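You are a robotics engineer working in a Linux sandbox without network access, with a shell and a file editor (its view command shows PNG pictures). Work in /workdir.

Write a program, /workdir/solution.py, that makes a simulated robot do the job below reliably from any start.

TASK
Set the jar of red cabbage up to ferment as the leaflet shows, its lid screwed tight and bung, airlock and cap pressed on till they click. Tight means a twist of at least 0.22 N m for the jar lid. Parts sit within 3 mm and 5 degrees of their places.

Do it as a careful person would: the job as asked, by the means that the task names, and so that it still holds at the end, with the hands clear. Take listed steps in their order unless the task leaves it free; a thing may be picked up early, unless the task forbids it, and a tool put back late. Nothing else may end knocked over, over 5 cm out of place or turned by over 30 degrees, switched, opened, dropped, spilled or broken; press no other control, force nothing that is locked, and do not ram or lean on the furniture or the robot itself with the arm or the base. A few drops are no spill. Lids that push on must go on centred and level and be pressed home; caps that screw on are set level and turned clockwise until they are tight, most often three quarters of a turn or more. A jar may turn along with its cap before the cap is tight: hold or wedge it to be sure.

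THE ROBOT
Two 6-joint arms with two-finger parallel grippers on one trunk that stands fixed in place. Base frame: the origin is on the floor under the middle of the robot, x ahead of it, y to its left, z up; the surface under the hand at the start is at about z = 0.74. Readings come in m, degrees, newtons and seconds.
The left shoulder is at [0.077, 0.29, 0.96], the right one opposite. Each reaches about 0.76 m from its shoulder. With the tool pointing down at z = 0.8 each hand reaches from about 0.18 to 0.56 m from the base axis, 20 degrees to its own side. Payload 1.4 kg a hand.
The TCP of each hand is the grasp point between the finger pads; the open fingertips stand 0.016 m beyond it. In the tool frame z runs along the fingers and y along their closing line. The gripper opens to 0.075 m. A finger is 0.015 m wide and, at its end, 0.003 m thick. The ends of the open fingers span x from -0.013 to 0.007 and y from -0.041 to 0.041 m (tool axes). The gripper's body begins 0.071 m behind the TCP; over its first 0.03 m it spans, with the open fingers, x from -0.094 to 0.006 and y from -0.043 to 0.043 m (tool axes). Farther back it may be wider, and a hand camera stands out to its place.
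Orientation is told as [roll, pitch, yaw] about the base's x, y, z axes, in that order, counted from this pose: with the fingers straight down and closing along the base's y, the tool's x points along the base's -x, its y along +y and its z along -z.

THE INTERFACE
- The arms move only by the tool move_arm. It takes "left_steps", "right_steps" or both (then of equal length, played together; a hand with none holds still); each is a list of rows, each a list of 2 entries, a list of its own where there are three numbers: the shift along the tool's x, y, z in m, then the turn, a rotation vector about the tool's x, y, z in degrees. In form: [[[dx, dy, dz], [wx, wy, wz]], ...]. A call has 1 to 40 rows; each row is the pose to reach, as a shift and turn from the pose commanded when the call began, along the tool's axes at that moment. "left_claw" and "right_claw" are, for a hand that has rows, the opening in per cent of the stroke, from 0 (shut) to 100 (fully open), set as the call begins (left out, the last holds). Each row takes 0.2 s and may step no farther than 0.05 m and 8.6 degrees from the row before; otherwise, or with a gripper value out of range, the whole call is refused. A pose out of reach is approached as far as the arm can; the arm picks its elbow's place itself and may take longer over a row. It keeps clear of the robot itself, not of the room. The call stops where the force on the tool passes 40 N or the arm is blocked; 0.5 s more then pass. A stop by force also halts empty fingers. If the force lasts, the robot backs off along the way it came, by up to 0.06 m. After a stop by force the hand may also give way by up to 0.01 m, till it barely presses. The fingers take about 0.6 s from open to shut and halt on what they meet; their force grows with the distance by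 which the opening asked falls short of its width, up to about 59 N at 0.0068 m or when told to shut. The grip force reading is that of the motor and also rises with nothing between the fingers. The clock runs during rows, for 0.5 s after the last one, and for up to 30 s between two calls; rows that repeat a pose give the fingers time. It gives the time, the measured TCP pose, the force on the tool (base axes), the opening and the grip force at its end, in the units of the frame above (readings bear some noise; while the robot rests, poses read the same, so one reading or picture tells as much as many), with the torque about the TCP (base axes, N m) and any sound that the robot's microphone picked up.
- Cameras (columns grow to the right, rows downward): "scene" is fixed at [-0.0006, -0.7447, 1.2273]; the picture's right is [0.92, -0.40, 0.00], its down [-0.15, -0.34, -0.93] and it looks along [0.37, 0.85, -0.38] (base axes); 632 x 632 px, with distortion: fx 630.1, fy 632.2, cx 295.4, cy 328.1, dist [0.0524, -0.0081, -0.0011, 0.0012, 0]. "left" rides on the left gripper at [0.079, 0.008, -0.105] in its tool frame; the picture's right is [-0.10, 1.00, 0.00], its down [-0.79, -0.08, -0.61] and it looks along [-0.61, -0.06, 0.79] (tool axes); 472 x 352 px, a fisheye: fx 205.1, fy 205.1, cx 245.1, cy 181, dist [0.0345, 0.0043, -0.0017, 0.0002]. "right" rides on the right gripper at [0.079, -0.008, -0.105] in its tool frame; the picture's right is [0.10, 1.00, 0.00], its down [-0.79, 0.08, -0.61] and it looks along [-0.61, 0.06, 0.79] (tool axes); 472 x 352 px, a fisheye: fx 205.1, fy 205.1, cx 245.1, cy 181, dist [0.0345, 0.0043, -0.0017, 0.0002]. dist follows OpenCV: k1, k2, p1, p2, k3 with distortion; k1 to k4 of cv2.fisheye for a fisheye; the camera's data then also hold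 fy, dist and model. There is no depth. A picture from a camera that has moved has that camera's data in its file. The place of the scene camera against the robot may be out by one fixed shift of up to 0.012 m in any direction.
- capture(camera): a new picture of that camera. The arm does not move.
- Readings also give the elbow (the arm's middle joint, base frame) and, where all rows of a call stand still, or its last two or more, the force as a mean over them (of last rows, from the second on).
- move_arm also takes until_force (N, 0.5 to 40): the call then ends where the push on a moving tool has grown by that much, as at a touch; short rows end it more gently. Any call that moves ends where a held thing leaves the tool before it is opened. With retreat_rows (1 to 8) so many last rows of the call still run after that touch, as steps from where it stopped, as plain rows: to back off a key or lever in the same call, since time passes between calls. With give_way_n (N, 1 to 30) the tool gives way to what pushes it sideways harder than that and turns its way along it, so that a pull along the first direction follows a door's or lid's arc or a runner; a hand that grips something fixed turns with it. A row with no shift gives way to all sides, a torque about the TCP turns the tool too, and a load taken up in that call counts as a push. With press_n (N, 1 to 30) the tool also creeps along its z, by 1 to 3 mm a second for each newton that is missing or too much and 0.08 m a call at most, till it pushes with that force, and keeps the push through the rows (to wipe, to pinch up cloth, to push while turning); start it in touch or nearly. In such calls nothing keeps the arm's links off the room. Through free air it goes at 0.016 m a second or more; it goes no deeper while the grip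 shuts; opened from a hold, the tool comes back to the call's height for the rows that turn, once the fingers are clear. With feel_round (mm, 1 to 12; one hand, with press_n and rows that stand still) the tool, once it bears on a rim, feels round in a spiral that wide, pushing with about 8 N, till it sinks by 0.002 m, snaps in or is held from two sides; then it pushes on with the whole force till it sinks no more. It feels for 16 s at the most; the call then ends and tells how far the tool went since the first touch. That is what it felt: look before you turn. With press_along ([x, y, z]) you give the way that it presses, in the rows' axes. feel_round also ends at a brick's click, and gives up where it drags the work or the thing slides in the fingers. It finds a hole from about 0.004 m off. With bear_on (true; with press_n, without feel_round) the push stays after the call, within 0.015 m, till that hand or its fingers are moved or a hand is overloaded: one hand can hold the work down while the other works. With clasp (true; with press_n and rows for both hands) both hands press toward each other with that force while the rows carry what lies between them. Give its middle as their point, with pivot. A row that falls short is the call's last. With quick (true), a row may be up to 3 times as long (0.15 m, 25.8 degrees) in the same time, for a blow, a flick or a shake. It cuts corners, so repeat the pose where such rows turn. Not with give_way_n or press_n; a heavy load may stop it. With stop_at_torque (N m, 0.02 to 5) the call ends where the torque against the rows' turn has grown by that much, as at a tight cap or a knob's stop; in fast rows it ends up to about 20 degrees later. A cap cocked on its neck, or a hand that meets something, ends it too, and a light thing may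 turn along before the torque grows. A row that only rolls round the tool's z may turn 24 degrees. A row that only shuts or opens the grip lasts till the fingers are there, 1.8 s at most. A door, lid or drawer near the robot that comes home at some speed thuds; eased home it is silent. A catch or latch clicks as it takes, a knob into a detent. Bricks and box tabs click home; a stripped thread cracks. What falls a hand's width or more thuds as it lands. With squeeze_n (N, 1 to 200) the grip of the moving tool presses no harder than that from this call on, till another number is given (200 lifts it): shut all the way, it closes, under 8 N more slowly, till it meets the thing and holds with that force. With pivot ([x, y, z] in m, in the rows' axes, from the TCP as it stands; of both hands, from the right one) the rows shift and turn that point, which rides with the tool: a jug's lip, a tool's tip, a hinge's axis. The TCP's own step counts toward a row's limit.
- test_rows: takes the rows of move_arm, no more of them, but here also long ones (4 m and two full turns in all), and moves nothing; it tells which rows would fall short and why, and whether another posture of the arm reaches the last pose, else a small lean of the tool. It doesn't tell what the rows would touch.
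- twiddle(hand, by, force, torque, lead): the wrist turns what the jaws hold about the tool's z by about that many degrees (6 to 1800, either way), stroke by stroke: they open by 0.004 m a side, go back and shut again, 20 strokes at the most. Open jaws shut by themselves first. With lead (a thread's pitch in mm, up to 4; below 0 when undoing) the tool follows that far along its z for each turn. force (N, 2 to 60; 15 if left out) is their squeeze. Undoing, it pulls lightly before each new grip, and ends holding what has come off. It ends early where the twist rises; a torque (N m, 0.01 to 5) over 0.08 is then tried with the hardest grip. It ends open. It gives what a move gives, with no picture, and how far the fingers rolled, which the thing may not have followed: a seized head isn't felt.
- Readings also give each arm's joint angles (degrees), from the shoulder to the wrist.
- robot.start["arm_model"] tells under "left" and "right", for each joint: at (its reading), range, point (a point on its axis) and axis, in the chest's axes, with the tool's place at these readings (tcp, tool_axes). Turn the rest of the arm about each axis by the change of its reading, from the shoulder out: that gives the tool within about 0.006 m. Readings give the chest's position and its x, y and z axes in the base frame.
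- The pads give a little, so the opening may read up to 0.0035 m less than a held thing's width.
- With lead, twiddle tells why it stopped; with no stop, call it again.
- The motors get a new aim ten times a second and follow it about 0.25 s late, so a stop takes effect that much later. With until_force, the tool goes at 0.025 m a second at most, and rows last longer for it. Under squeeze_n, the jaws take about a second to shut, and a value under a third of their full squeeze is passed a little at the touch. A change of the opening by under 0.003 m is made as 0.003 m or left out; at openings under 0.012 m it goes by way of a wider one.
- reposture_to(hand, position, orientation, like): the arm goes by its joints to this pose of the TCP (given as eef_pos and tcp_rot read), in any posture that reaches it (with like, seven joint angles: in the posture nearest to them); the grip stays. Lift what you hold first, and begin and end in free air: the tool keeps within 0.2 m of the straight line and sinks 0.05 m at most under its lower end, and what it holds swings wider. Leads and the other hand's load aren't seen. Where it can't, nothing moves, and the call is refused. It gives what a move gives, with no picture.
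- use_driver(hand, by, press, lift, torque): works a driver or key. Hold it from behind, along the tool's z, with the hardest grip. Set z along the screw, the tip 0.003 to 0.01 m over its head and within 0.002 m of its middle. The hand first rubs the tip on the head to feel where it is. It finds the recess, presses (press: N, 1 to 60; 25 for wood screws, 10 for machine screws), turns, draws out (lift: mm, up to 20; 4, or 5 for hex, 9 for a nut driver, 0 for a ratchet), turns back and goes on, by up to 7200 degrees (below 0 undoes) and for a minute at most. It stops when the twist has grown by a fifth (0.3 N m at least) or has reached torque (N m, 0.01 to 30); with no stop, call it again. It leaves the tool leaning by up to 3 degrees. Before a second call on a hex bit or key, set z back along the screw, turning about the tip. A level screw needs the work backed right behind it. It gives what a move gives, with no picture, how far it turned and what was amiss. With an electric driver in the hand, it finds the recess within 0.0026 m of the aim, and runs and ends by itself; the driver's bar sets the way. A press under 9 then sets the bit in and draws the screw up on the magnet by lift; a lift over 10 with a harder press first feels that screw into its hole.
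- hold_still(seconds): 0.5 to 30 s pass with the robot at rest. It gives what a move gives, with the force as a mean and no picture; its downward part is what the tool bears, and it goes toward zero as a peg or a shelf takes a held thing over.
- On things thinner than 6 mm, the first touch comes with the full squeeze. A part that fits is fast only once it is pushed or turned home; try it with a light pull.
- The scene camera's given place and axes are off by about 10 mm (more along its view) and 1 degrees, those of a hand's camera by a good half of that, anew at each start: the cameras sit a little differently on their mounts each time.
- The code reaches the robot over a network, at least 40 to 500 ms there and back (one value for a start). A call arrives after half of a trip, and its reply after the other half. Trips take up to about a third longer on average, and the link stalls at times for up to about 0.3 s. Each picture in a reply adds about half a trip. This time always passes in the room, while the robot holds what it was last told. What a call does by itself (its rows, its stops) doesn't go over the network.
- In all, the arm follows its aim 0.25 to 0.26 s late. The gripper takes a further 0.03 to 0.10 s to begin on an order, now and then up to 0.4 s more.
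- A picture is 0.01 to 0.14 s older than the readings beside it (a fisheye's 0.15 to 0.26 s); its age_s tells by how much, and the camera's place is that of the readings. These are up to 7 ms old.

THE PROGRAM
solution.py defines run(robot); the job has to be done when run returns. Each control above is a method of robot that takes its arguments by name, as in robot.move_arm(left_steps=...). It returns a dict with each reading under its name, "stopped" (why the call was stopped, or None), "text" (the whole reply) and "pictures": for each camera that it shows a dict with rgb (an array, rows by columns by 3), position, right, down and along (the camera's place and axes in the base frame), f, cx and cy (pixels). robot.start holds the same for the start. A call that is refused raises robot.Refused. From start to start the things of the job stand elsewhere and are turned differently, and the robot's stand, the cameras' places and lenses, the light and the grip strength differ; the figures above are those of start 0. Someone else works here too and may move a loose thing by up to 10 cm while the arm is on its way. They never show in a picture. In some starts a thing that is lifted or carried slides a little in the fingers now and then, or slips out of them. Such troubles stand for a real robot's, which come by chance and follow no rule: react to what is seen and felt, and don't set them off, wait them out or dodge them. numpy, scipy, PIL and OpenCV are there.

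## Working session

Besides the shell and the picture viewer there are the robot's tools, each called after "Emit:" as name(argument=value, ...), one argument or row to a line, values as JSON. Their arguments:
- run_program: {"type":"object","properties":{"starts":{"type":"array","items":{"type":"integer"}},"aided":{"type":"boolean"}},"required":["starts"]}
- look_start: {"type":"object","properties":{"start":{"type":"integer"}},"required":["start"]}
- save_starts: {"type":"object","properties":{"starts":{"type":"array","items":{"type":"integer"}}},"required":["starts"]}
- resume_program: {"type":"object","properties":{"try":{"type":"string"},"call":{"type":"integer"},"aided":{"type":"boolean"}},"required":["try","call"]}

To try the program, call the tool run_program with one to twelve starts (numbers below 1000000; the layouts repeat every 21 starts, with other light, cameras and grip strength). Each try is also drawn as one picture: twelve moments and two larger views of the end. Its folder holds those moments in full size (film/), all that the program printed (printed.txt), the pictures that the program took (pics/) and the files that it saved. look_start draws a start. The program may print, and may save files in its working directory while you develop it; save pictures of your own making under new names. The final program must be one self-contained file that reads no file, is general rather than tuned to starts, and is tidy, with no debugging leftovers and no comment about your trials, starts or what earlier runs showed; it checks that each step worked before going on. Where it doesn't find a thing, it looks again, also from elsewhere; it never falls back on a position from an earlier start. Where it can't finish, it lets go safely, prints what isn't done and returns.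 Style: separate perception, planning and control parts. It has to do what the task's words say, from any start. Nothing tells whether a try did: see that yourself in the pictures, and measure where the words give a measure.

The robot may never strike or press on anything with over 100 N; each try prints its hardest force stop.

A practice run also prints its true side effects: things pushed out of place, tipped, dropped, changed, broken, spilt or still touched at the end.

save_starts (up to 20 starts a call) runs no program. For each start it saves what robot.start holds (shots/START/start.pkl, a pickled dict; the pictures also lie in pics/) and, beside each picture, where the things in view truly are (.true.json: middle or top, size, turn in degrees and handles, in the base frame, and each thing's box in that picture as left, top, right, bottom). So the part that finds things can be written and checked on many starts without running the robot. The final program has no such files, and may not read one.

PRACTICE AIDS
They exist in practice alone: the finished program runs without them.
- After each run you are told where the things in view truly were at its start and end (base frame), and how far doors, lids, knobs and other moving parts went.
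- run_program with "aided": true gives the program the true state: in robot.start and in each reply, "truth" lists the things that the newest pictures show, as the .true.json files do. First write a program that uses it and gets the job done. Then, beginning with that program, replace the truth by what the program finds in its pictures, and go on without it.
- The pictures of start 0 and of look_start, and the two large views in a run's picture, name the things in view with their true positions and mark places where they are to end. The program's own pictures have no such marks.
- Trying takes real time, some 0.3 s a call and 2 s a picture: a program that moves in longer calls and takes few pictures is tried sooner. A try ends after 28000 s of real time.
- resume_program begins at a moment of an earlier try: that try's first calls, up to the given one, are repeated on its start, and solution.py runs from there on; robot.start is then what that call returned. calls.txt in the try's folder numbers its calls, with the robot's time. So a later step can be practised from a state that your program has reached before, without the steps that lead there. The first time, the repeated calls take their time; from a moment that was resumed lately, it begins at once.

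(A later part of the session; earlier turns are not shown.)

```bash
cd /workdir; cat src/50_task*
```

```text
# =============================================================================
# The task
# =============================================================================

# Poses to survey the table from, for the left arm: bearing and distance from its base, height, twist, tilt.
SURVEY_POSES = np.array([(-35, 0.22, 1.03, -30, 0), (-25, 0.30, 1.04, 0, 10), (-10, 0.40, 1.05, 35, 25),
                         (10, 0.28, 1.03, -40, 8), (30, 0.22, 1.03, 0, 5)])
# What is added to them from one search to the next, so that each looks from elsewhere.
SURVEY_CHANGES = np.array([(0, 0, 0, 0, 0), (-8, 0.05, 0.02, 15, 5), (12, 0.08, 0.03, -20, 15),
                           (-12, 0.0, -0.03, -25, 5)])

# What each part goes onto, and heights of its bottom over the table: where it first meets that,
# where it has surely gone in, where the hand must be able to take it, and where it ends.
Fit = namedtuple("Fit", "base entry inside lowest rest")
FITS = {
    "grid": Fit("jar", 0.150, 0.140, 0.100, 0.100),
    "weight 1": Fit("grid", 0.146, 0.136, 0.134, 0.104),
    "weight 2": Fit("grid", 0.146, 0.136, 0.134, 0.120),
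    "lid": Fit("jar", 0.150, 0.1465, 0.1385, 0.1385),
    "bung": Fit("lid", 0.1715, 0.1685, 0.157, 0.157),
    "airlock": Fit("bung", 0.187, 0.181, 0.165, 0.165),
    "float": Fit("airlock", 0.245, 0.235, 0.230, 0.198),
    "cap": Fit("airlock", 0.245, 0.241, 0.232, 0.232),
}
PUSH_FITS = ("bung", "airlock", "cap")
STANDOFF = 0.022
# How much farther from the hand's camera than it looks the middle of the jar is, and that of any other base.
JAR_BIAS, BASE_BIAS = 0.9 * MM, 0.4 * MM
# Where a part is aimed, ahead of and beside that middle, one try after another till it goes in.
AIMS = MM * np.array([(0, 0), (-1.8, 0), (-0.9, 1.7), (-0.9, -1.7), (1.5, 0), (-3.3, 0), (0.8, 2), (0.8, -2)])
ATTEMPTS = 7
TUG_FORCE, HARDEST_PUSH = 3, 32
THREAD_PITCH, THREAD_TURN = 0.004, 720 * DEG
CLOSING_TORQUE, TIGHT_TORQUE = 0.12, 0.37
LID_LIFT = 0.008


def survey_joints(side, bearing, distance, height, twist, tilt):
    bearing, twist = MIRROR[side] * bearing * DEG, MIRROR[side] * twist * DEG
    place = np.r_[ARM_BASE[side][:2] + distance * np.array([np.cos(bearing), np.sin(bearing)]), height]
    return solve_joints(side, pose(hand_rotation(bearing + twist, tilt * DEG), place))


def is_gripped(kind, width):
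    return 0.75 * GRIPS[kind].width - 2 * MM < width < GRIPS[kind].width + 3 * MM


class Job:
    def __init__(self, robot):
        self.world = World()
        self.rig = Rig(robot, self.world)
        self.first = self.rig.moment_of({side: robot.start["pictures"][side] for side in SIDES})
        self.stack, self.fastened, self.lost, self.searched = ["jar"], set(), set(), set()
        self.cameras, self.searches = SIDES, 0

    # ---- looking

    def scan(self):
        """Pictures of the table from several poses of each free hand."""
        rig, moments = self.rig, []
        free = [side for side in SIDES if self.world.held_by(side) is None]
        for side in free[::-1][:len(free) - 1]:
            rig.park(side)
        for side in free:
            for values in SURVEY_POSES + SURVEY_CHANGES[self.searches % len(SURVEY_CHANGES)]:
                q = survey_joints(side, *values)
                if joint_room(q) > 0 and rig.room(side).clearance(q)[0] > 0.02:
                    rig.travel(side, q, STROKE)
                    moments.append(rig.capture(side))
            rig.park(side)
        self.searches += 1
        return moments

    def survey(self):
        rig, world = self.rig, self.world
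        moments = [self.first] + self.scan()
        for side in SIDES:
            views = [moment.views[side] for moment in moments if side in moment.views]
            world.mounts[side] = calibrate_mount(views, rig.width(side), rig.given_mounts[side])
        build_map(world, moments)
        self.locate(moments)

    def loose_things(self):
        """The things that should be standing or lying on the table."""
        taken = self.stack[1:] + [self.world.held_by(side) for side in SIDES]
        return [name for name in ("jar",) + PARTS if name not in taken]

    def locate(self, moments):
        """Find the loose things that these pictures don't show where they were thought to be."""
        world = self.world
        views = [view for moment in moments for view in moment.views.values()]
        for name in self.loose_things():
            if sum(moment.shows(name) for moment in moments) < 2:
                T = find_on_table(world, name, views)
                if T is not None and name == "jar" and name in world.things:
                    world.slide(self.stack, 10 * MM, (T - world.things[name].pose)[:3, 3] * [1, 1, 0])
                elif T is not None:
                    world.put(name, T, spread_on_table(T, 10))
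        world.observe(moments)
        self.lost = {name for name in self.loose_things() if not any(moment.shows(name) for moment in moments)}

    def find(self, name):
        """Search the table if anything has been lost from sight; this part and the jar have to turn up."""
        needed = {name, "jar"}
        if self.lost & needed or self.lost - self.searched:
            moments = self.scan()
            self.searched |= self.lost
            self.world.observe(moments)
            self.locate(moments)
        if self.lost & needed:
            raise Trouble(f"the {min(self.lost & needed)} can't be found")

    def seek_fallen(self, name):
        """Look on the table for a part that has been left on the jar and doesn't show there."""
        world = self.world
        T = find_on_table(world, name, [view for moment in self.scan() for view in moment.views.values()])
        if T is not None:
            self.stack.remove(name)
            world.put(name, T, spread_on_table(T, 10))
            world.set_looks(name, world.things[name].kind)
            raise Trouble(f"the {name} has fallen off the jar")

    def look(self, *cameras):
        """Take pictures and refine the estimates, allowing for a slide of what the hands hold."""
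        world = self.world
        moment = self.rig.capture(*(cameras or self.cameras))
        for side, view in moment.views.items():
            if name := world.held_by(side):
                world.follow_slide(name, view, GRIPS[world.things[name].kind].height)
        world.observe([moment])
        self.lost.update(name for name in self.loose_things()[1:] if moment.misses(name))
        return moment

    def sight(self, name, deviation, *cameras):
        """Look, and make sure that a thing is about where it was thought to be."""
        group = self.stack if name in self.stack else [name]
        self.world.slide(group, deviation)
        moment = self.look(*cameras)
        name = group[0]
        self.lost.discard(name)
        if any(moment.shows(member) for member in group):
            return
        doubtful = name not in self.searched and (name != "jar" or moment.misses(name))
        if doubtful or self.world.has_moved(name, moment):
            self.lost.add(name)
            raise Trouble(f"the {name} isn't where it was")

    def post_observer(self, side, name):
        """Have the other hand's camera watch a part's place from the side, if it can."""
        rig, other, fit = self.rig, other_side(side), FITS[name]
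        rig.opening[other] = STROKE
        view = plan_view(rig.room(other), self.seat(name, fit.entry)[:3, 3],
                         heading_of(rig.tool(side)[:3, 1]) + np.pi / 2, 0 if name in PARTS[4:] else fit.entry)
        self.cameras = (side,)
        if view is not None:
            rig.go(other, view, STROKE)
            self.cameras = SIDES

    # ---- picking up

    def seat(self, name, height, base=None):
        """Pose of a part at this height over the middle of what it goes onto, or of another base."""
        base = self.world.things[base or FITS[name].base]
        return standing(carry(base.pose, UP * height_of(base.kind)), TABLE_Z + height)

    def lifts(self, name):
        fit = FITS[name]
        return np.linspace(0, fit.entry + STANDOFF - fit.lowest, 3)

    def close_in(self, name, side, hand, opening):
        """Bring a hand down to its pose at a thing, by sight."""
        rig, thing = self.rig, self.world.things[name]
        hold = inverse(thing.pose) @ hand
        lift = UP * pick_lift(thing.kind, thing.pose)
        rig.park(other_side(side))
        rig.go(side, shifted(hand, lift), opening)
        self.sight(name, 4 * MM, side)
        if joint_room(self.world.joints_for(side, thing.pose @ hold)) < -2 * DEG:
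            raise Trouble(f"the {name} is harder to reach than it seemed")
        rig.line(side, shifted(thing.pose @ hold, lift / 3))
        self.sight(name, 0.0, side)
        rig.settle(side, thing.pose @ hold, 1.2 * MM)

    def grasp(self, name, side, hand):
        thing = self.world.things[name]
        grip = GRIPS[thing.kind]
        self.close_in(name, side, hand, open_width(thing.kind, thing.pose))
        if not is_gripped(thing.kind, self.rig.shut(side, grip.squeeze)):
            raise Trouble(f"the fingers missed the {name}")
        self.world.grip(name, side, self.rig.q, grip.height)

    def tug(self, name):
        """Pull a thing over the table to where it can be gripped."""
        rig, world, thing = self.rig, self.world, self.world.things[name]
        plan = plan_tug(world, name)
        if plan is None:
            raise Trouble(f"the {name} is out of reach")
        side, hand, opening, twist = plan
        self.close_in(name, side, hand, opening)
        hand, force = rig.tool(side), np.zeros(3)
        if opening:
            rig.shut(side, TUG_FORCE)
        else:
            hand, force = shifted(hand, -HOOK_GAP * UP), -TUG_FORCE * UP
        path = [nudged(hand, share * twist) for share in np.r_[np.zeros(4), np.linspace(0, 1, 20)]]
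        rig.lead(side, [rig.loaded_joints(side, T, FINGERTIP, force) for T in path])
        rig.open(side, opening)
        world.put(name, path[-1] @ inverse(hand) @ thing.pose, spread_on_table(thing.pose, 10))
        rig.lead(side, rig.way_to(side, world.joints_for(side, shifted(path[-1], 0.04 * UP))))
        self.sight(name, 0.0, side)

    def take(self, name):
        """Get a part into a hand in such a way that it can be fitted."""
        for _ in range(4):
            thing = self.world.things[name]
            plan = plan_pick(self.world, name, self.seat(name, FITS[name].lowest), self.lifts(name))
            if plan is None:
                self.tug(name)
                continue
            lift = pick_lift(thing.kind, thing.pose)
            self.grasp(name, plan.side, plan.hand)
            self.withdraw(plan.side, lift)
            self.look(plan.side)
            if plan.relay is None:
                return
            self.put_down(name, plan.relay)
        raise Trouble(f"the {name} can't be gripped in a useful way")

    # ---- carrying and putting down

    def hand_for(self, name, seat):
        """Tool pose near the present one at which a held thing is on the seat."""
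        now = self.rig.pose_of(name)
        return pose(swing(now[:3, 2], seat[:3, 2]) @ now[:3, :3], seat[:3, 3]) @ inverse(self.world.things[name].pose)

    def hover(self, name, seat, lifts):
        """The easiest tool pose that has a held thing over a seat by the last of the lifts; None if there is none."""
        thing = self.world.things[name]
        hand = plan_place(self.rig.room(thing.holder, laden=False), thing.pose, seat, lifts)
        return None if hand is None else shifted(hand, UP * lifts[-1])

    def release(self, name, deviations, rest=None):
        thing = self.world.things[name]
        side = thing.holder
        self.world.let_go(name, self.rig.q, deviations, rest)
        self.rig.open(side, GRIPS[thing.kind].width + 2 * RELEASE_PLAY)

    def withdraw(self, side, height=0.04):
        self.rig.line(side, shifted(self.rig.tool(side), UP * height))

    def put_down(self, name, *wishes):
        """Put a held thing on the table: at a pose wished for, else where it was, else at any free place."""
        rig, thing = self.rig, self.world.things[name]
        side = thing.holder
        for spot in chain(wishes, [thing.resting], relay_spots(self.world, name, thing.resting)):
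            if (hand := self.hover(name, spot, (0.004, 0.04))) is not None:
                break
        else:
            raise Trouble(f"there is no place for the {name}")
        rig.go(side, hand)
        self.look(side)
        rig.line(side, self.hand_for(name, shifted(spot, 5 * MM * UP)))
        rig.line(side, self.hand_for(name, shifted(spot, -1 * MM * UP)))
        self.release(name, spread_on_table(spot, 3), spot)
        self.withdraw(side, pick_lift(thing.kind, spot))
        self.sight(name, 0.0, side)

    def over_seat(self, name):
        """Tool pose that has a held part over its place. If it is held too badly for that, it is put down."""
        hand = self.hover(name, self.seat(name, FITS[name].lowest), self.lifts(name))
        if hand is None:
            self.put_down(name)
            raise Trouble(f"the {name} can't be fitted as it was held")
        return hand

    def bring(self, name):
        """Carry a part over the jar, stopping short of it to see that it is still there."""
        rig, side = self.rig, self.world.things[name].holder
        hand = self.over_seat(name)
        short = shifted(hand, 0.04 * UP - 0.07 * outward(side, hand))
        rig.go(side, short if np.isfinite(rig.room(side).strain(short)) else hand)
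        self.sight("jar", 4 * MM, side)
        rig.go(side, self.over_seat(name))
        self.post_observer(side, name)
        self.sight("jar", 2 * MM)

    # ---- fitting

    def offset(self, name, base=None):
        """Where the bottom of a part is: sideways from its place, and over the table."""
        return self.rig.pose_of(name)[:3, 3] - self.seat(name, 0, base)[:3, 3]

    def aim(self, name, base, ahead=0.0, beside=0.0):
        """The shift, from the middle of a base as it looks, to a point near its true middle."""
        heading = heading_of(self.rig.tool(self.world.things[name].holder)[:3, 1]) - np.pi / 2
        return rot_z(heading) @ [ahead + (JAR_BIAS if base == "jar" else BASE_BIAS), beside, 0]

    def line_up(self, name, height, base, aim):
        """Hold a part upright at this height and off the middle of a base by aim, correcting by sight."""
        rig, thing = self.rig, self.world.things[name]
        for tolerance in np.linspace(0.7, 1.1, 5):
            goal = shifted(self.seat(name, height, base), aim)
            rig.settle(thing.holder, self.hand_for(name, goal), point=thing.pose[:3, 3])
            self.look()
            tilt = angle_between(rig.pose_of(name)[:3, 2], UP)
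            if length((self.offset(name, base) - aim)[:2]) < tolerance * MM and tilt < 1.2 * tolerance * DEG:
                break

    def is_in(self, name):
        self.look()
        return self.offset(name)[2] < (FITS[name].entry + FITS[name].inside) / 2 + 0.3 * MM

    def enter(self, name):
        """Line a held part up over its place and lower it till it has gone in."""
        rig, fit, thing = self.rig, FITS[name], self.world.things[name]
        rig.sounds = ""
        for ahead, beside in AIMS:
            aim = self.aim(name, fit.base, ahead, beside)
            self.line_up(name, fit.entry + 4.5 * MM, fit.base, aim)
            goal = shifted(self.seat(name, fit.inside - 1.5 * MM), aim)
            rig.line(thing.holder, self.hand_for(name, goal), step=3 * MM)
            if self.is_in(name):
                return
            if name in PUSH_FITS:
                rig.press(thing.holder, thing.pose[:3, 3], 3, self.offset(name)[2] - fit.inside + 1 * MM)
                if self.is_in(name):
                    return
            self.withdraw(thing.holder, 6 * MM)
            self.world.loosen(name, IN_HAND_SPREAD, GRIPS[thing.kind].height)
        self.withdraw(thing.holder)
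        self.put_down(name)
        raise Trouble(f"the {name} doesn't go in")

    def lower(self, name):
        """Take a part that has gone in as far down as the fingers have room, and centre it there.

        A weight is centred in the jar, and so draws the grid there by its stem. As its hole has some play,
        the second weight is held a little to the far side of wherever the first has come to lie.
        """
        rig, world, fit = self.rig, self.world, FITS[name]
        thing = world.things[name]
        base = "jar" if thing.kind == "weight" else fit.base
        aim = self.aim(name, base)
        if name == "weight 2":
            aim[:2] -= np.clip(0.6 * (self.offset("weight 1", base) - aim)[:2], -1 * MM, 1 * MM)
        room = rig.room(thing.holder, laden=False)
        room.opening = GRIPS[thing.kind].width + 2 * RELEASE_PLAY
        heights = np.arange(max(self.offset(name)[2], fit.rest + 2 * MM), fit.rest + 1.5 * MM, -1 * MM)
        hands = np.array([self.hand_for(name, self.seat(name, height)) for height in heights])
        q = world.joints_for(thing.holder, hands)
        free = ((room.clearance(q) > 2 * MM) & (joint_room(q) > 0)) | (heights > fit.lowest - 1.5 * MM)
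        lowest = np.cumprod(free).sum() - 1
        rig.line(thing.holder, hands[lowest], step=6 * MM)
        if thing.kind == "weight":
            world.slide(self.stack[1:], 2 * MM)
        self.line_up(name, heights[lowest], base, aim)

    def leave(self, name, height):
        """Let go of a part that stays on the jar at this height, and take the hand away."""
        world, fit = self.world, FITS[name]
        side = world.things[name].holder
        self.release(name, spread(1, 1, 1))
        world.attach(name, fit.base, height, spread(0.5, 1, 0.5))
        if name not in self.stack:
            self.stack.append(name)
        self.withdraw(side, max(0.04, fit.entry - fit.lowest))

    def press_home(self, name):
        """Press a held part down till it clicks or the arm can do no more, and let go of it."""
        rig, thing, rest = self.rig, self.world.things[name], FITS[name].rest
        force = 0.0
        try:
            rig.shut(thing.holder, 40)
            force = rig.press(thing.holder, thing.pose[:3, 3], HARDEST_PUSH, self.offset(name)[2] - rest + 5 * MM)
        finally:
            if rig.snapped() or force >= HARDEST_PUSH:
                self.fastened.add(name)
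            self.leave(name, rest if name in self.fastened else max(self.offset(name)[2], rest))

    def press_again(self, name):
        plan = plan_press(self.world, name)
        if plan is None:
            raise Trouble(f"the {name} can't be gripped again")
        self.grasp(name, plan.side, plan.hand)
        self.rig.sounds = ""
        self.press_home(name)
        self.post_observer(plan.side, name)
        if name not in self.fastened:
            raise Trouble(f"the {name} didn't click")

    # ---- the lid

    def on_knob(self, heading, tilt, rise=0.0):
        lid = self.world.things["lid"].pose
        return standing(lid[:2, 3], lid[2, 3] + rise) @ hand_on("lid", heading, tilt)

    def turn_lid(self, stroke, torques):
        """One clockwise stroke, which adds its readings to torques. Returns whether the lid is tight.

        Once the twist rises, the hand bears down on the jar so that this doesn't turn along.
        """
        rig, (side, tilt, first, last) = self.rig, stroke
        heading, twist = first, 0.0

        def rise(heading):
            return THREAD_PITCH * (heading - first) / (2 * np.pi)

        while heading > last + 1 * DEG and twist < TIGHT_TORQUE:
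            closing = twist > CLOSING_TORQUE
            sweep = min(heading - last, (15 if not closing else 3 if twist < 0.3 else 2) * DEG)
            path = [rig.loaded_joints(side, self.on_knob(a, tilt, rise(a)), GRASP_POINT, -UP * (12 if closing else 3))
                    for a in np.linspace(heading, heading - sweep, 4)]
            rig.lead(side, rig.way_to(side, path[0]) + path[1:])
            heading -= sweep
            torques.append(rig.reply[side + "_ft_torque"][2])
            twist = min(torques[-1] - np.median(torques), np.inf if closing else TIGHT_TORQUE - 0.01)
        tight = twist >= TIGHT_TORQUE
        unloaded = self.on_knob(heading + 3 * DEG * tight, tilt, rise(heading))
        rig.lead(side, rig.way_to(side, self.world.joints_for(side, unloaded)))
        rig.open(side, KNOB_OPENING)
        self.world.slide(["lid"], 0.0, UP * rise(heading))
        return tight

    def screw_lid(self):
        rig, world = self.rig, self.world
        stroke = plan_stroke(world, self.seat("lid", FITS["lid"].rest))
        if stroke is None:
            raise Trouble("no hand can turn the lid")
        side, tilt, first, last = stroke
        rig.park(other_side(side))
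        rig.go(side, self.on_knob(first, tilt, 0.03), KNOB_OPENING)
        self.sight("lid", 4 * MM, side)
        rig.line(side, self.on_knob(first, tilt, LID_LIFT))
        torques = [0.0] * 3
        for _ in range(int(1.4 * THREAD_TURN / (first - last)) + 2):
            world.loosen("lid", spread(0.1, 1.5, 0.1))
            self.sight("lid", 2 * MM, side)
            rig.settle(side, self.on_knob(first, tilt), 1.2 * MM)
            if not is_gripped("lid", rig.shut(side, GRIPS["lid"].squeeze)):
                raise Trouble("the fingers missed the lid's knob")
            if self.turn_lid(stroke, torques):
                self.fastened.add("lid")
                self.withdraw(side)
                return self.post_observer(side, "lid")
            self.withdraw(side, LID_LIFT)
            headings = np.linspace(last, first, int((first - last) / (6 * DEG)) + 2)
            rig.follow(side, world.joints_for(side, self.on_knob(headings, tilt, LID_LIFT)))
        raise Trouble("the lid doesn't get tight")

    # ---- the steps

    def check(self, name):
        """Make sure by eye that a part sits on the jar, low enough and level."""
        world, fit = self.world, FITS[name]
        if name == "float":
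            world.set_looks(name, "sunk float")
        world.slide(self.stack, 2 * MM)
        if fit.base == "grid":
            world.slide(self.stack[1:], 2 * MM)
        world.attach(name, fit.base, fit.rest, spread(0.5 if name in self.fastened else 1.5, 3, 2))
        seen = self.look().shows(name)
        high, tilt = self.offset(name)[2] - fit.rest, angle_between(world.things[name].pose[:3, 2], UP)
        if seen and (high > 3 * MM or tilt > 5 * DEG):
            self.fastened.discard(name)
            raise Trouble(f"the {name} sits {high / MM:.0f} mm high and {tilt / DEG:.0f} degrees askew")
        if not seen and name not in self.fastened:
            self.seek_fallen(name)
        world.attach(name, fit.base, fit.rest, spread(0.3 if name in self.fastened else 1.0, 0.5, 0.3))
        if name in ("weight 2", "float"):
            for hidden in ("grid", "weight 1", "weight 2", name):
                world.set_looks(hidden)

    def fit(self, name):
        """Do what is left to do for one part."""
        self.find(name)
        if name in self.stack and name not in self.fastened and not self.look().shows(name):
            self.seek_fallen(name)
        if name not in self.stack:
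            if self.world.things[name].holder is None:
                self.take(name)
            self.bring(name)
            self.enter(name)
            if name in PUSH_FITS:
                self.press_home(name)
            elif name == "lid":
                self.leave(name, FITS[name].inside)
            else:
                self.lower(name)
                self.leave(name, FITS[name].rest)
        if name == "lid" and name not in self.fastened:
            self.screw_lid()
        if name in PUSH_FITS and name not in self.fastened:
            self.press_again(name)
        self.check(name)

    def note_slip(self, name):
        """A part has left the fingers: right over its place it has probably dropped in, elsewhere it is lost."""
        if length(self.offset(name)[:2]) < 5 * MM:
            self.leave(name, FITS[name].inside)
        else:
            self.world.let_go(name, self.rig.q, spread(1, 1, 1), standing((0, 0)))
            self.lost.add(name)

    def recover(self):
        """Get both hands into free air, and note what they have lost."""
        rig, world = self.rig, self.world
        for side in SIDES:
            with suppress(Trouble):
                rig.relax(side)
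                name = world.held_by(side)
                if name and not is_gripped(world.things[name].kind, rig.width(side)):
                    self.note_slip(name)
                if world.held_by(side) is None and rig.opening[side] == 0:
                    rig.open(side, min(rig.width(side) + 0.016, STROKE))
                if rig.room(side).clearance(rig.q[side])[0] < 0.03:
                    self.withdraw(side, 0.05)

    def complete(self, name):
        self.searched = set()
        for _ in range(ATTEMPTS):
            try:
                return self.fit(name)
            except Trouble as trouble:
                print(f"Fitting the {name}: {trouble}.")
                self.recover()
        raise Trouble(f"the {name} could not be fitted")

    def finish(self):
        """Put down what the hands still hold and take them away from the work."""
        for side in SIDES * 3:
            try:
                if name := self.world.held_by(side):
                    self.put_down(name)
                self.rig.park(side)
            except Trouble:
                self.recover()


def run(robot):
    job, left = Job(robot), list(PARTS)
    try:
        job.survey()
        while left:
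            job.complete(left[0])
            left.pop(0)
    except Exception as trouble:
        print(f"Giving up ({trouble}). Not fitted: {', '.join(left)}.")
    job.finish()
```

```bash
cd /workdir; cat src/00_head.py src/40_control.py; cat dev/harness.py
```

```text
"""Set a jar of red cabbage up to ferment, as its leaflet shows.

Order: pressing grid, two weights, lid (screwed tight), bung, airlock, float, cap.

The file has five parts: geometry, perception, planning, control and the task.
Lengths are in metres and angles in radians unless a name says otherwise.
"""
from collections import namedtuple
from contextlib import suppress
from functools import partial
from itertools import chain, product

import cv2
import numpy as np
from scipy.sparse.csgraph import dijkstra
from scipy.spatial.transform import Rotation

# =============================================================================
# Control: moving, gripping and looking
# =============================================================================


class Trouble(Exception):
    """Something did not go as planned; the step may be tried anew."""


def read_pose(reply, side):
    R = Rotation.from_euler("xyz", reply[side + "_tcp_rot"], degrees=True).as_matrix()
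    return pose(R @ FINGERS_DOWN, reply[side + "_eef_pos"])


def as_row(T):
    return [T[:3, 3].tolist(), (rot_vector(T[:3, :3]) / DEG).tolist()]


STILL = as_row(np.eye(4))

# How far each joint gives under a torque (rad per N m): in its motor, which is read, and beyond it.
MOTOR_GIVE = np.array([0.1, 0.1, 0.1, 4.0, 4.0, 5.0]) * DEG
LINK_GIVE = np.array([0.04, 0.05, 0.18, 0.4, 0.8, 0.5]) * DEG

# The arm counts as blocked once its command leads it by 0.1 m. A push that leans a little outward
# bends the wrist less, so that more force is to be had within that lead.
LONGEST_LEAD = 0.093
PRESS_LEAN = 0.12


class Rig:
    """The robot's arms and cameras. The tool poses that it takes and gives are true ones, as estimated."""

    def __init__(self, robot, world):
        self.robot, self.world = robot, world
        self.opening = dict.fromkeys(SIDES, STROKE)
        self.white, self.sounds = {}, ""
        self._note(robot.start)
        self.aim = dict(self.read)
        self.given_mounts = {side: inverse(self.read[side]) @ View(robot.start["pictures"][side]).given_pose
                             for side in SIDES}

    def _note(self, reply):
        self.reply = reply
        self.sounds += str(reply.get("heard") or "")
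        self.read = {side: read_pose(reply, side) for side in SIDES}
        self.q = {side: solve_joints(side, self.read[side]) for side in SIDES}

    def tool(self, side):
        return self.world.tool(side, self.q[side])

    def pose_of(self, name):
        return self.world.pose_of(name, self.q)

    def width(self, side):
        return self.reply[side + "_grip_width"]

    def force(self, side):
        return np.array(self.reply.get(side + "_mean force", self.reply[side + "_force"]))

    def room(self, side, **options):
        return Room(self.world, side, max(self.opening[side], self.width(side)), self.q, **options)

    def moment_of(self, pictures):
        views = {}
        for camera, picture in pictures.items():
            view = views[camera] = View(picture)
            if camera in SIDES:
                self.read[camera] = view.given_pose @ inverse(self.given_mounts[camera])
                self.q[camera] = solve_joints(camera, self.read[camera])
            white = view.table_colour()
            if white is not None:
                self.white[camera] = white
            view.balance(self.white.get(camera, np.array([200.0, 190.0, 165.0])))
        return Moment(dict(self.q), views)

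    def capture(self, *cameras):
        return self.moment_of({camera: self.robot.capture(camera=camera)["pictures"][camera] for camera in cameras})

    def command(self, side, rows, opening=None, **options):
        """One call of move_arm."""
        if opening is not None:
            self.opening[side] = opening
            options[side + "_claw"] = float(np.clip(100 * opening / STROKE, 0, 100))
        try:
            self._note(self.robot.move_arm(**{side + "_steps": rows}, **options))
        except self.robot.Refused as refusal:
            raise Trouble(f"a move of the {side} arm was refused: {refusal}") from refusal
        if self.reply["stopped"]:
            self.aim[side] = self.read[side]
            raise Trouble(f"the {side} arm was stopped: {self.reply['stopped']}")

    def lead(self, side, path, rest=2, opening=None):
        """Command rows of joint readings and rest at the last one, even if a load holds the arm back."""
        tools = forward(side, np.array(list(path) + [path[-1]] * rest))
        for chunk in np.array_split(tools, -(-len(tools) // 40)):
            self.command(side, [as_row(T) for T in inverse(self.aim[side]) @ chunk], opening)
            self.aim[side], opening = chunk[-1], None

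    def way_to(self, side, goal):
        return list(joint_line(solve_joints(side, self.aim[side]), goal, 3 * DEG))

    def relax(self, side):
        """Stop pushing on anything."""
        self.lead(side, self.way_to(side, self.q[side]))

    def follow(self, side, path, **options):
        """Run through rows of joint readings in free air. Later moves make up for how the arm trails."""
        self.lead(side, path, **options)
        lag = twist_between(self.aim[side], self.read[side])
        self.aim[side] = nudged(self.aim[side], lag / 2 if length(lag[:3]) < 8 * MM else lag)
        if length(lag[:3]) > 0.03:
            raise Trouble(f"the {side} arm didn't get where it should")

    def line(self, side, goal, step=0.012, **options):
        """Move the tool straight to a pose."""
        start = self.tool(side)
        twist = twist_between(start, goal)
        count = int(max(length(twist[:3]) / step, length(twist[3:]) / (3 * DEG))) + 1
        poses = np.array([nudged(start, twist * (i + 1) / count) for i in range(count)])
        self.follow(side, self.world.joints_for(side, poses), **options)

    def settle(self, side, goal, tolerance=0.6 * MM, point=GRASP_POINT):
        """Move to a pose close by, and again while friction leaves a point of the tool off sideways."""
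        for _ in range(5):
            self.line(side, goal)
            if length((carry(self.tool(side), point) - carry(goal, point))[:2]) < tolerance:
                break

    def travel(self, side, goal, opening=None):
        """Go to joint readings by a way that is clear of the room."""
        room = self.room(side)
        room.opening = max(room.opening, opening or 0)
        corners = plan_path(room, self.q[side], goal)
        if corners is None:
            raise Trouble(f"no clear way for the {side} arm")
        path = [self.q[side]]
        for corner in corners:
            tools = forward(side, joint_line(path[-1], corner, 1 * DEG))
            steps = np.array([twist_between(a, b) for a, b in zip(tools, tools[1:])] + [np.zeros(6)])
            fastest = max(length(steps[:, :3]).max() / 0.035, length(steps[:, 3:]).max() / (7 * DEG), 1 / 6)
            path += list(joint_line(path[-1], corner, 1 * DEG / fastest)) + [corner]
        self.follow(side, path[1:], opening=opening)

    def go(self, side, T, opening=None):
        self.travel(side, self.world.joints_for(side, T), opening)

    def park(self, side):
        if np.abs(self.q[side] - PARKED[side]).max() > 2 * DEG:
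            self.travel(side, PARKED[side])

    def loaded_joints(self, side, T, point, force):
        """Joints to command so that a point of the tool at T exerts a force."""
        q = self.world.joints_for(side, T)
        return q + (MOTOR_GIVE + LINK_GIVE) * load_torques(side, q, point, force)

    def press(self, side, point, most, travel):
        """Push a point of the tool down, ever harder, till something snaps home.

        The soft joints are led ahead by what they will give. Ends unloaded; returns the force reached.
        """
        start, idle = self.tool(side), self.force(side)
        way = PRESS_LEAN * outward(side, start) - UP
        torques = load_torques(side, self.q[side], point, way)
        give = load_torques(side, self.q[side], point, -UP) @ ((MOTOR_GIVE + LINK_GIVE) * torques)
        sunk, force, felt, trim = 0.0, 0.0, np.zeros(3), np.zeros(3)
        while not self.snapped() and felt[2] < most and force < most + 8 and sunk < travel:
            force += min(2.5, (3 * MM if force < 2 else 6 * MM) / max(give, 1e-4))
            goal = self.loaded_joints(side, shifted(start, -sunk * UP), point, force * way + trim)
            if length((forward(side, goal) - self.read[side])[:3, 3]) > LONGEST_LEAD:
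                break
            self.lead(side, self.way_to(side, goal))
            felt = self.force(side) - idle
            bent = LINK_GIVE * torques * np.clip(felt[2], 0, force)
            depth = (carry(start, point) - carry(self.world.tool(side, self.q[side] - bent), point))[2]
            force, sunk = max(force - (depth - sunk) / max(give, 5e-4), 0), depth
            aside = felt + felt[2] * way
            if felt[2] > 3 and length(aside) > 1:
                trim = np.clip(trim + 0.4 * (aside - unit(aside)), -6, 6)
        self.lead(side, self.way_to(side, self.world.joints_for(side, shifted(start, -sunk * UP))))
        return felt[2]

    def snapped(self):
        return "snap" in self.sounds or "click" in self.sounds

    def shut(self, side, squeeze):
        self.command(side, [STILL] * 3, 0.0, squeeze_n=squeeze)
        return self.width(side)

    def open(self, side, opening):
        self.command(side, [STILL] * 2, opening)


# ---------------------------------------------------------------- dev harness
import pickle as _pk, sys as _sys, traceback as _tb, time as _time
np.set_printoptions(precision=1,suppress=True,linewidth=200)
_NM={'pickle weight':'weight','jar lid':'lid','rubber bung':'bung','airlock float':'float','airlock cap':'cap','pickling jar':'jar','pressing grid':'grid','airlock':'airlock','airlock stand':'stand','leaflet':'leaflet'}
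class Spy:
    def __init__(s,robot):
        s._r=robot;s.start=robot.start;s.Refused=robot.Refused;s.n=0;s.log=[('start',{},robot.start)];s.f=open('trace.txt','w');s.truth=robot.start.get('truth');s.looks=[];s.events=[]
    def say(s,*a):
        print(*a,file=s.f,flush=True)
    def __getattr__(s,name):
        fn=getattr(s._r,name)
        def call(**kw):
            r=fn(**kw);s.n+=1;s.log.append((name,kw,r));s.truth=r.get('truth',s.truth)
            if name=='capture': s.say('#%d capture %s'%(s.n,kw['camera']));return r
            sd='left' if 'left_steps' in kw or kw.get('hand')=='left' else 'right'
            rows=kw.get(sd+'_steps');o={k:(np.round(v,2).tolist() if not isinstance(v,str) else v) for k,v in kw.items() if not k.endswith('_steps')}
            extra={k:v for k,v in r.items() if not k.startswith(('left','right','chest')) and k not in('t','text','pictures','truth','stopped')}
            s.say('#%d t%.0f %s %s n%d d%s %s -> p%s F%s M%s w%.1f g%.0f %s %s'%(s.n,r['t'],name[:4],sd[0],len(rows or []),np.array(rows[-1][0])*1000 if rows else '',o or '',np.array(r[sd+'_eef_pos'])*1000,np.array(r.get(sd+'_mean force',r[sd+'_force'])),r[sd+'_ft_torque'],r[sd+'_grip_width']*1000,r[sd+'_grasp_force'],'STOP '+str(r['stopped']) if r['stopped'] else '',extra or ''))
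            return r
        return call
    def close(s):
        _pk.dump(s.log,open('log.pkl','wb'));_pk.dump(s.looks,open('looks.pkl','wb'));_pk.dump(s.events,open('events.pkl','wb'))
def state_of(job):
    w=job.world
    d={k:v for k,v in w.__dict__.items() if k!='things'}
    d['things']={n:dict(t.__dict__) for n,t in w.things.items()}
    return _pk.loads(_pk.dumps(dict(world=d,rig={k:v for k,v in job.rig.__dict__.items() if k in('opening','white','given_mounts')},job={k:v for k,v in job.__dict__.items() if k not in('world','rig','first','spy')})))
def world_from(d,w=None):
    w=w or World();w.__dict__.update(_pk.loads(_pk.dumps(d)));th=w.things;w.things={}
    for n,x in th.items():
        t=Thing(x['kind'],x['pose']);t.__dict__.update(x);w.things[n]=t
    return w
def checkpoint(job,tag):
    _pk.dump(state_of(job),open('state_%s.pkl'%tag,'wb'));job.spy.say('== checkpoint',tag,job.spy.n)
def restore(robot,path):
    st=_pk.load(open('/workdir/runs/'+path,'rb'));spy=Spy(robot)
    pics=_pk.load(open('/workdir/shots/0/start.pkl','rb'))['pictures']
    spy.start=dict(robot.start,pictures=pics)
    job=Job(spy);job.spy=spy;job.lost=set();job.searched=set();world_from(st['world'],job.world);job.rig.__dict__.update(st['rig']);job.__dict__.update(st['job']);job.rig._note(robot.start);job.rig.aim=dict(job.rig.read)
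    return job
def fresh(robot):
    spy=Spy(robot);job=Job(spy);job.spy=spy;return job
def true_of(job,name):
    if not job.spy.truth or name not in job.world.things: return None
    k=job.world.things[name].kind;m=middle_of(k,job.rig.pose_of(name))
    c=[x for x in job.spy.truth if _NM.get(x['name'])==k]
    return min(c,key=lambda x:np.linalg.norm(np.array(x['centre'])-m)) if c else None
def compare(job,name,ref='jar'):
    a,b=true_of(job,name),true_of(job,ref)
    if a is None or b is None: return name+' no truth'
    T=job.rig.pose_of(name);est=(middle_of(job.world.things[name].kind,T)-job.rig.pose_of(ref)[:3,3])*1000
    tr=(np.array(a['centre'])-np.r_[b['centre'][:2],b['foot_top_z'][0]])*1000
    return '%s true%s tilt%s est%s tilt%.1f err%s'%(name,tr,a['tilt'],est,angle_between(T[:3,2],UP)/DEG,est-tr)
_DEPTH=[0]
def _wrap(name):
    fn=getattr(World,name)
    def f(self,*a,**k):
        job=_JOB[0]
        if job is not None and not _DEPTH[0]: job.spy.events.append((name,job.spy.n,_pk.loads(_pk.dumps((a,k)))))
        _DEPTH[0]+=1
        try: return fn(self,*a,**k)
        finally: _DEPTH[0]-=1
    setattr(World,name,f)
for _n in('put','loosen','grip','let_go','attach','slide','set_looks'): _wrap(_n)
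_capture=Rig.capture
def _spy_capture(self,*c):
    m=_capture(self,*c);m.n=self.robot.n;m.white=dict(self.white);return m
Rig.capture=_spy_capture
_observe=World.observe
def _spy_observe(self,moments,*a,**k):
    job=_JOB[0]
    if job is not None: job.spy.events.append(('observe',job.spy.n,[dict(n=getattr(m,'n',0),q=m.q,cams=list(m.views),white=getattr(m,'white',dict(job.rig.white))) for m in moments]))
    if job is None or len(moments)>1: return _observe(self,moments,*a,**k)
    before=state_of(job)['world'];r=_observe(self,moments,*a,**k);m=moments[0]
    job.spy.looks.append(dict(n=job.spy.n,q=m.q,cams=list(m.views),white=dict(job.rig.white),before=before,after=state_of(job)['world']))
    job.spy.say('   seen',' '.join('%s.%s:%d/%d'%(c[0],n.replace('weight ','w') if k!='cabbage' else 'cab',v[1],v[0]) for (c,n,k),v in m.counts.items() if v[0]>15))
    for n,t in self.things.items():
        if t.holder: job.spy.say('   held',compare(job,n),'inhand',carry(t.pose,UP*GRIPS[t.kind].height)*1000,'sd',self.doubt(n)[:3]*1000)
    if _sys._getframe(2).f_code.co_name=='check': job.spy.say('   check',compare(job,job.stack[-1]),m.shares(job.stack[-1]))
    return r
World.observe=_spy_observe
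def _tell(cls,name):
    fn=getattr(cls,name)
    def f(self,*a,**k):
        if _JOB[0] is not None: _JOB[0].spy.say('--',name,*[x for x in a if isinstance(x,str)])
        return fn(self,*a,**k)
    setattr(cls,name,f)
for _n in('scan','tug','put_down','press_again','grasp','bring','enter','press_home','screw_lid','recover'): _tell(Job,_n)
_tell(World,'has_moved')
_fs=World.follow_slide
def _spy_fs(self,name,view,height):
    a=self.things[name].pose;_DEPTH[0]+=1
    try: _fs(self,name,view,height)
    finally: _DEPTH[0]-=1
    b=self.things[name].pose
    if a is not b and _JOB[0] is not None: _JOB[0].spy.say('   slid',(carry(b,UP*height)-carry(a,UP*height))*1000,twist_between(a,b)[4]/DEG)
World.follow_slide=_spy_fs
_JOB=[None]
def guarded(job,fn):
    _JOB[0]=job
    try: fn(job)
    except Trouble as t: print('GAVE UP',t);job.finish()
    except Exception: _tb.print_exc(limit=-3,file=_sys.stdout)
    finally: job.spy.close()

_print=print
def print(*a,**k):
    _print(*a,**k)
    if _JOB[0] is not None and 'file' not in k: _JOB[0].spy.say('!!',*a)
```

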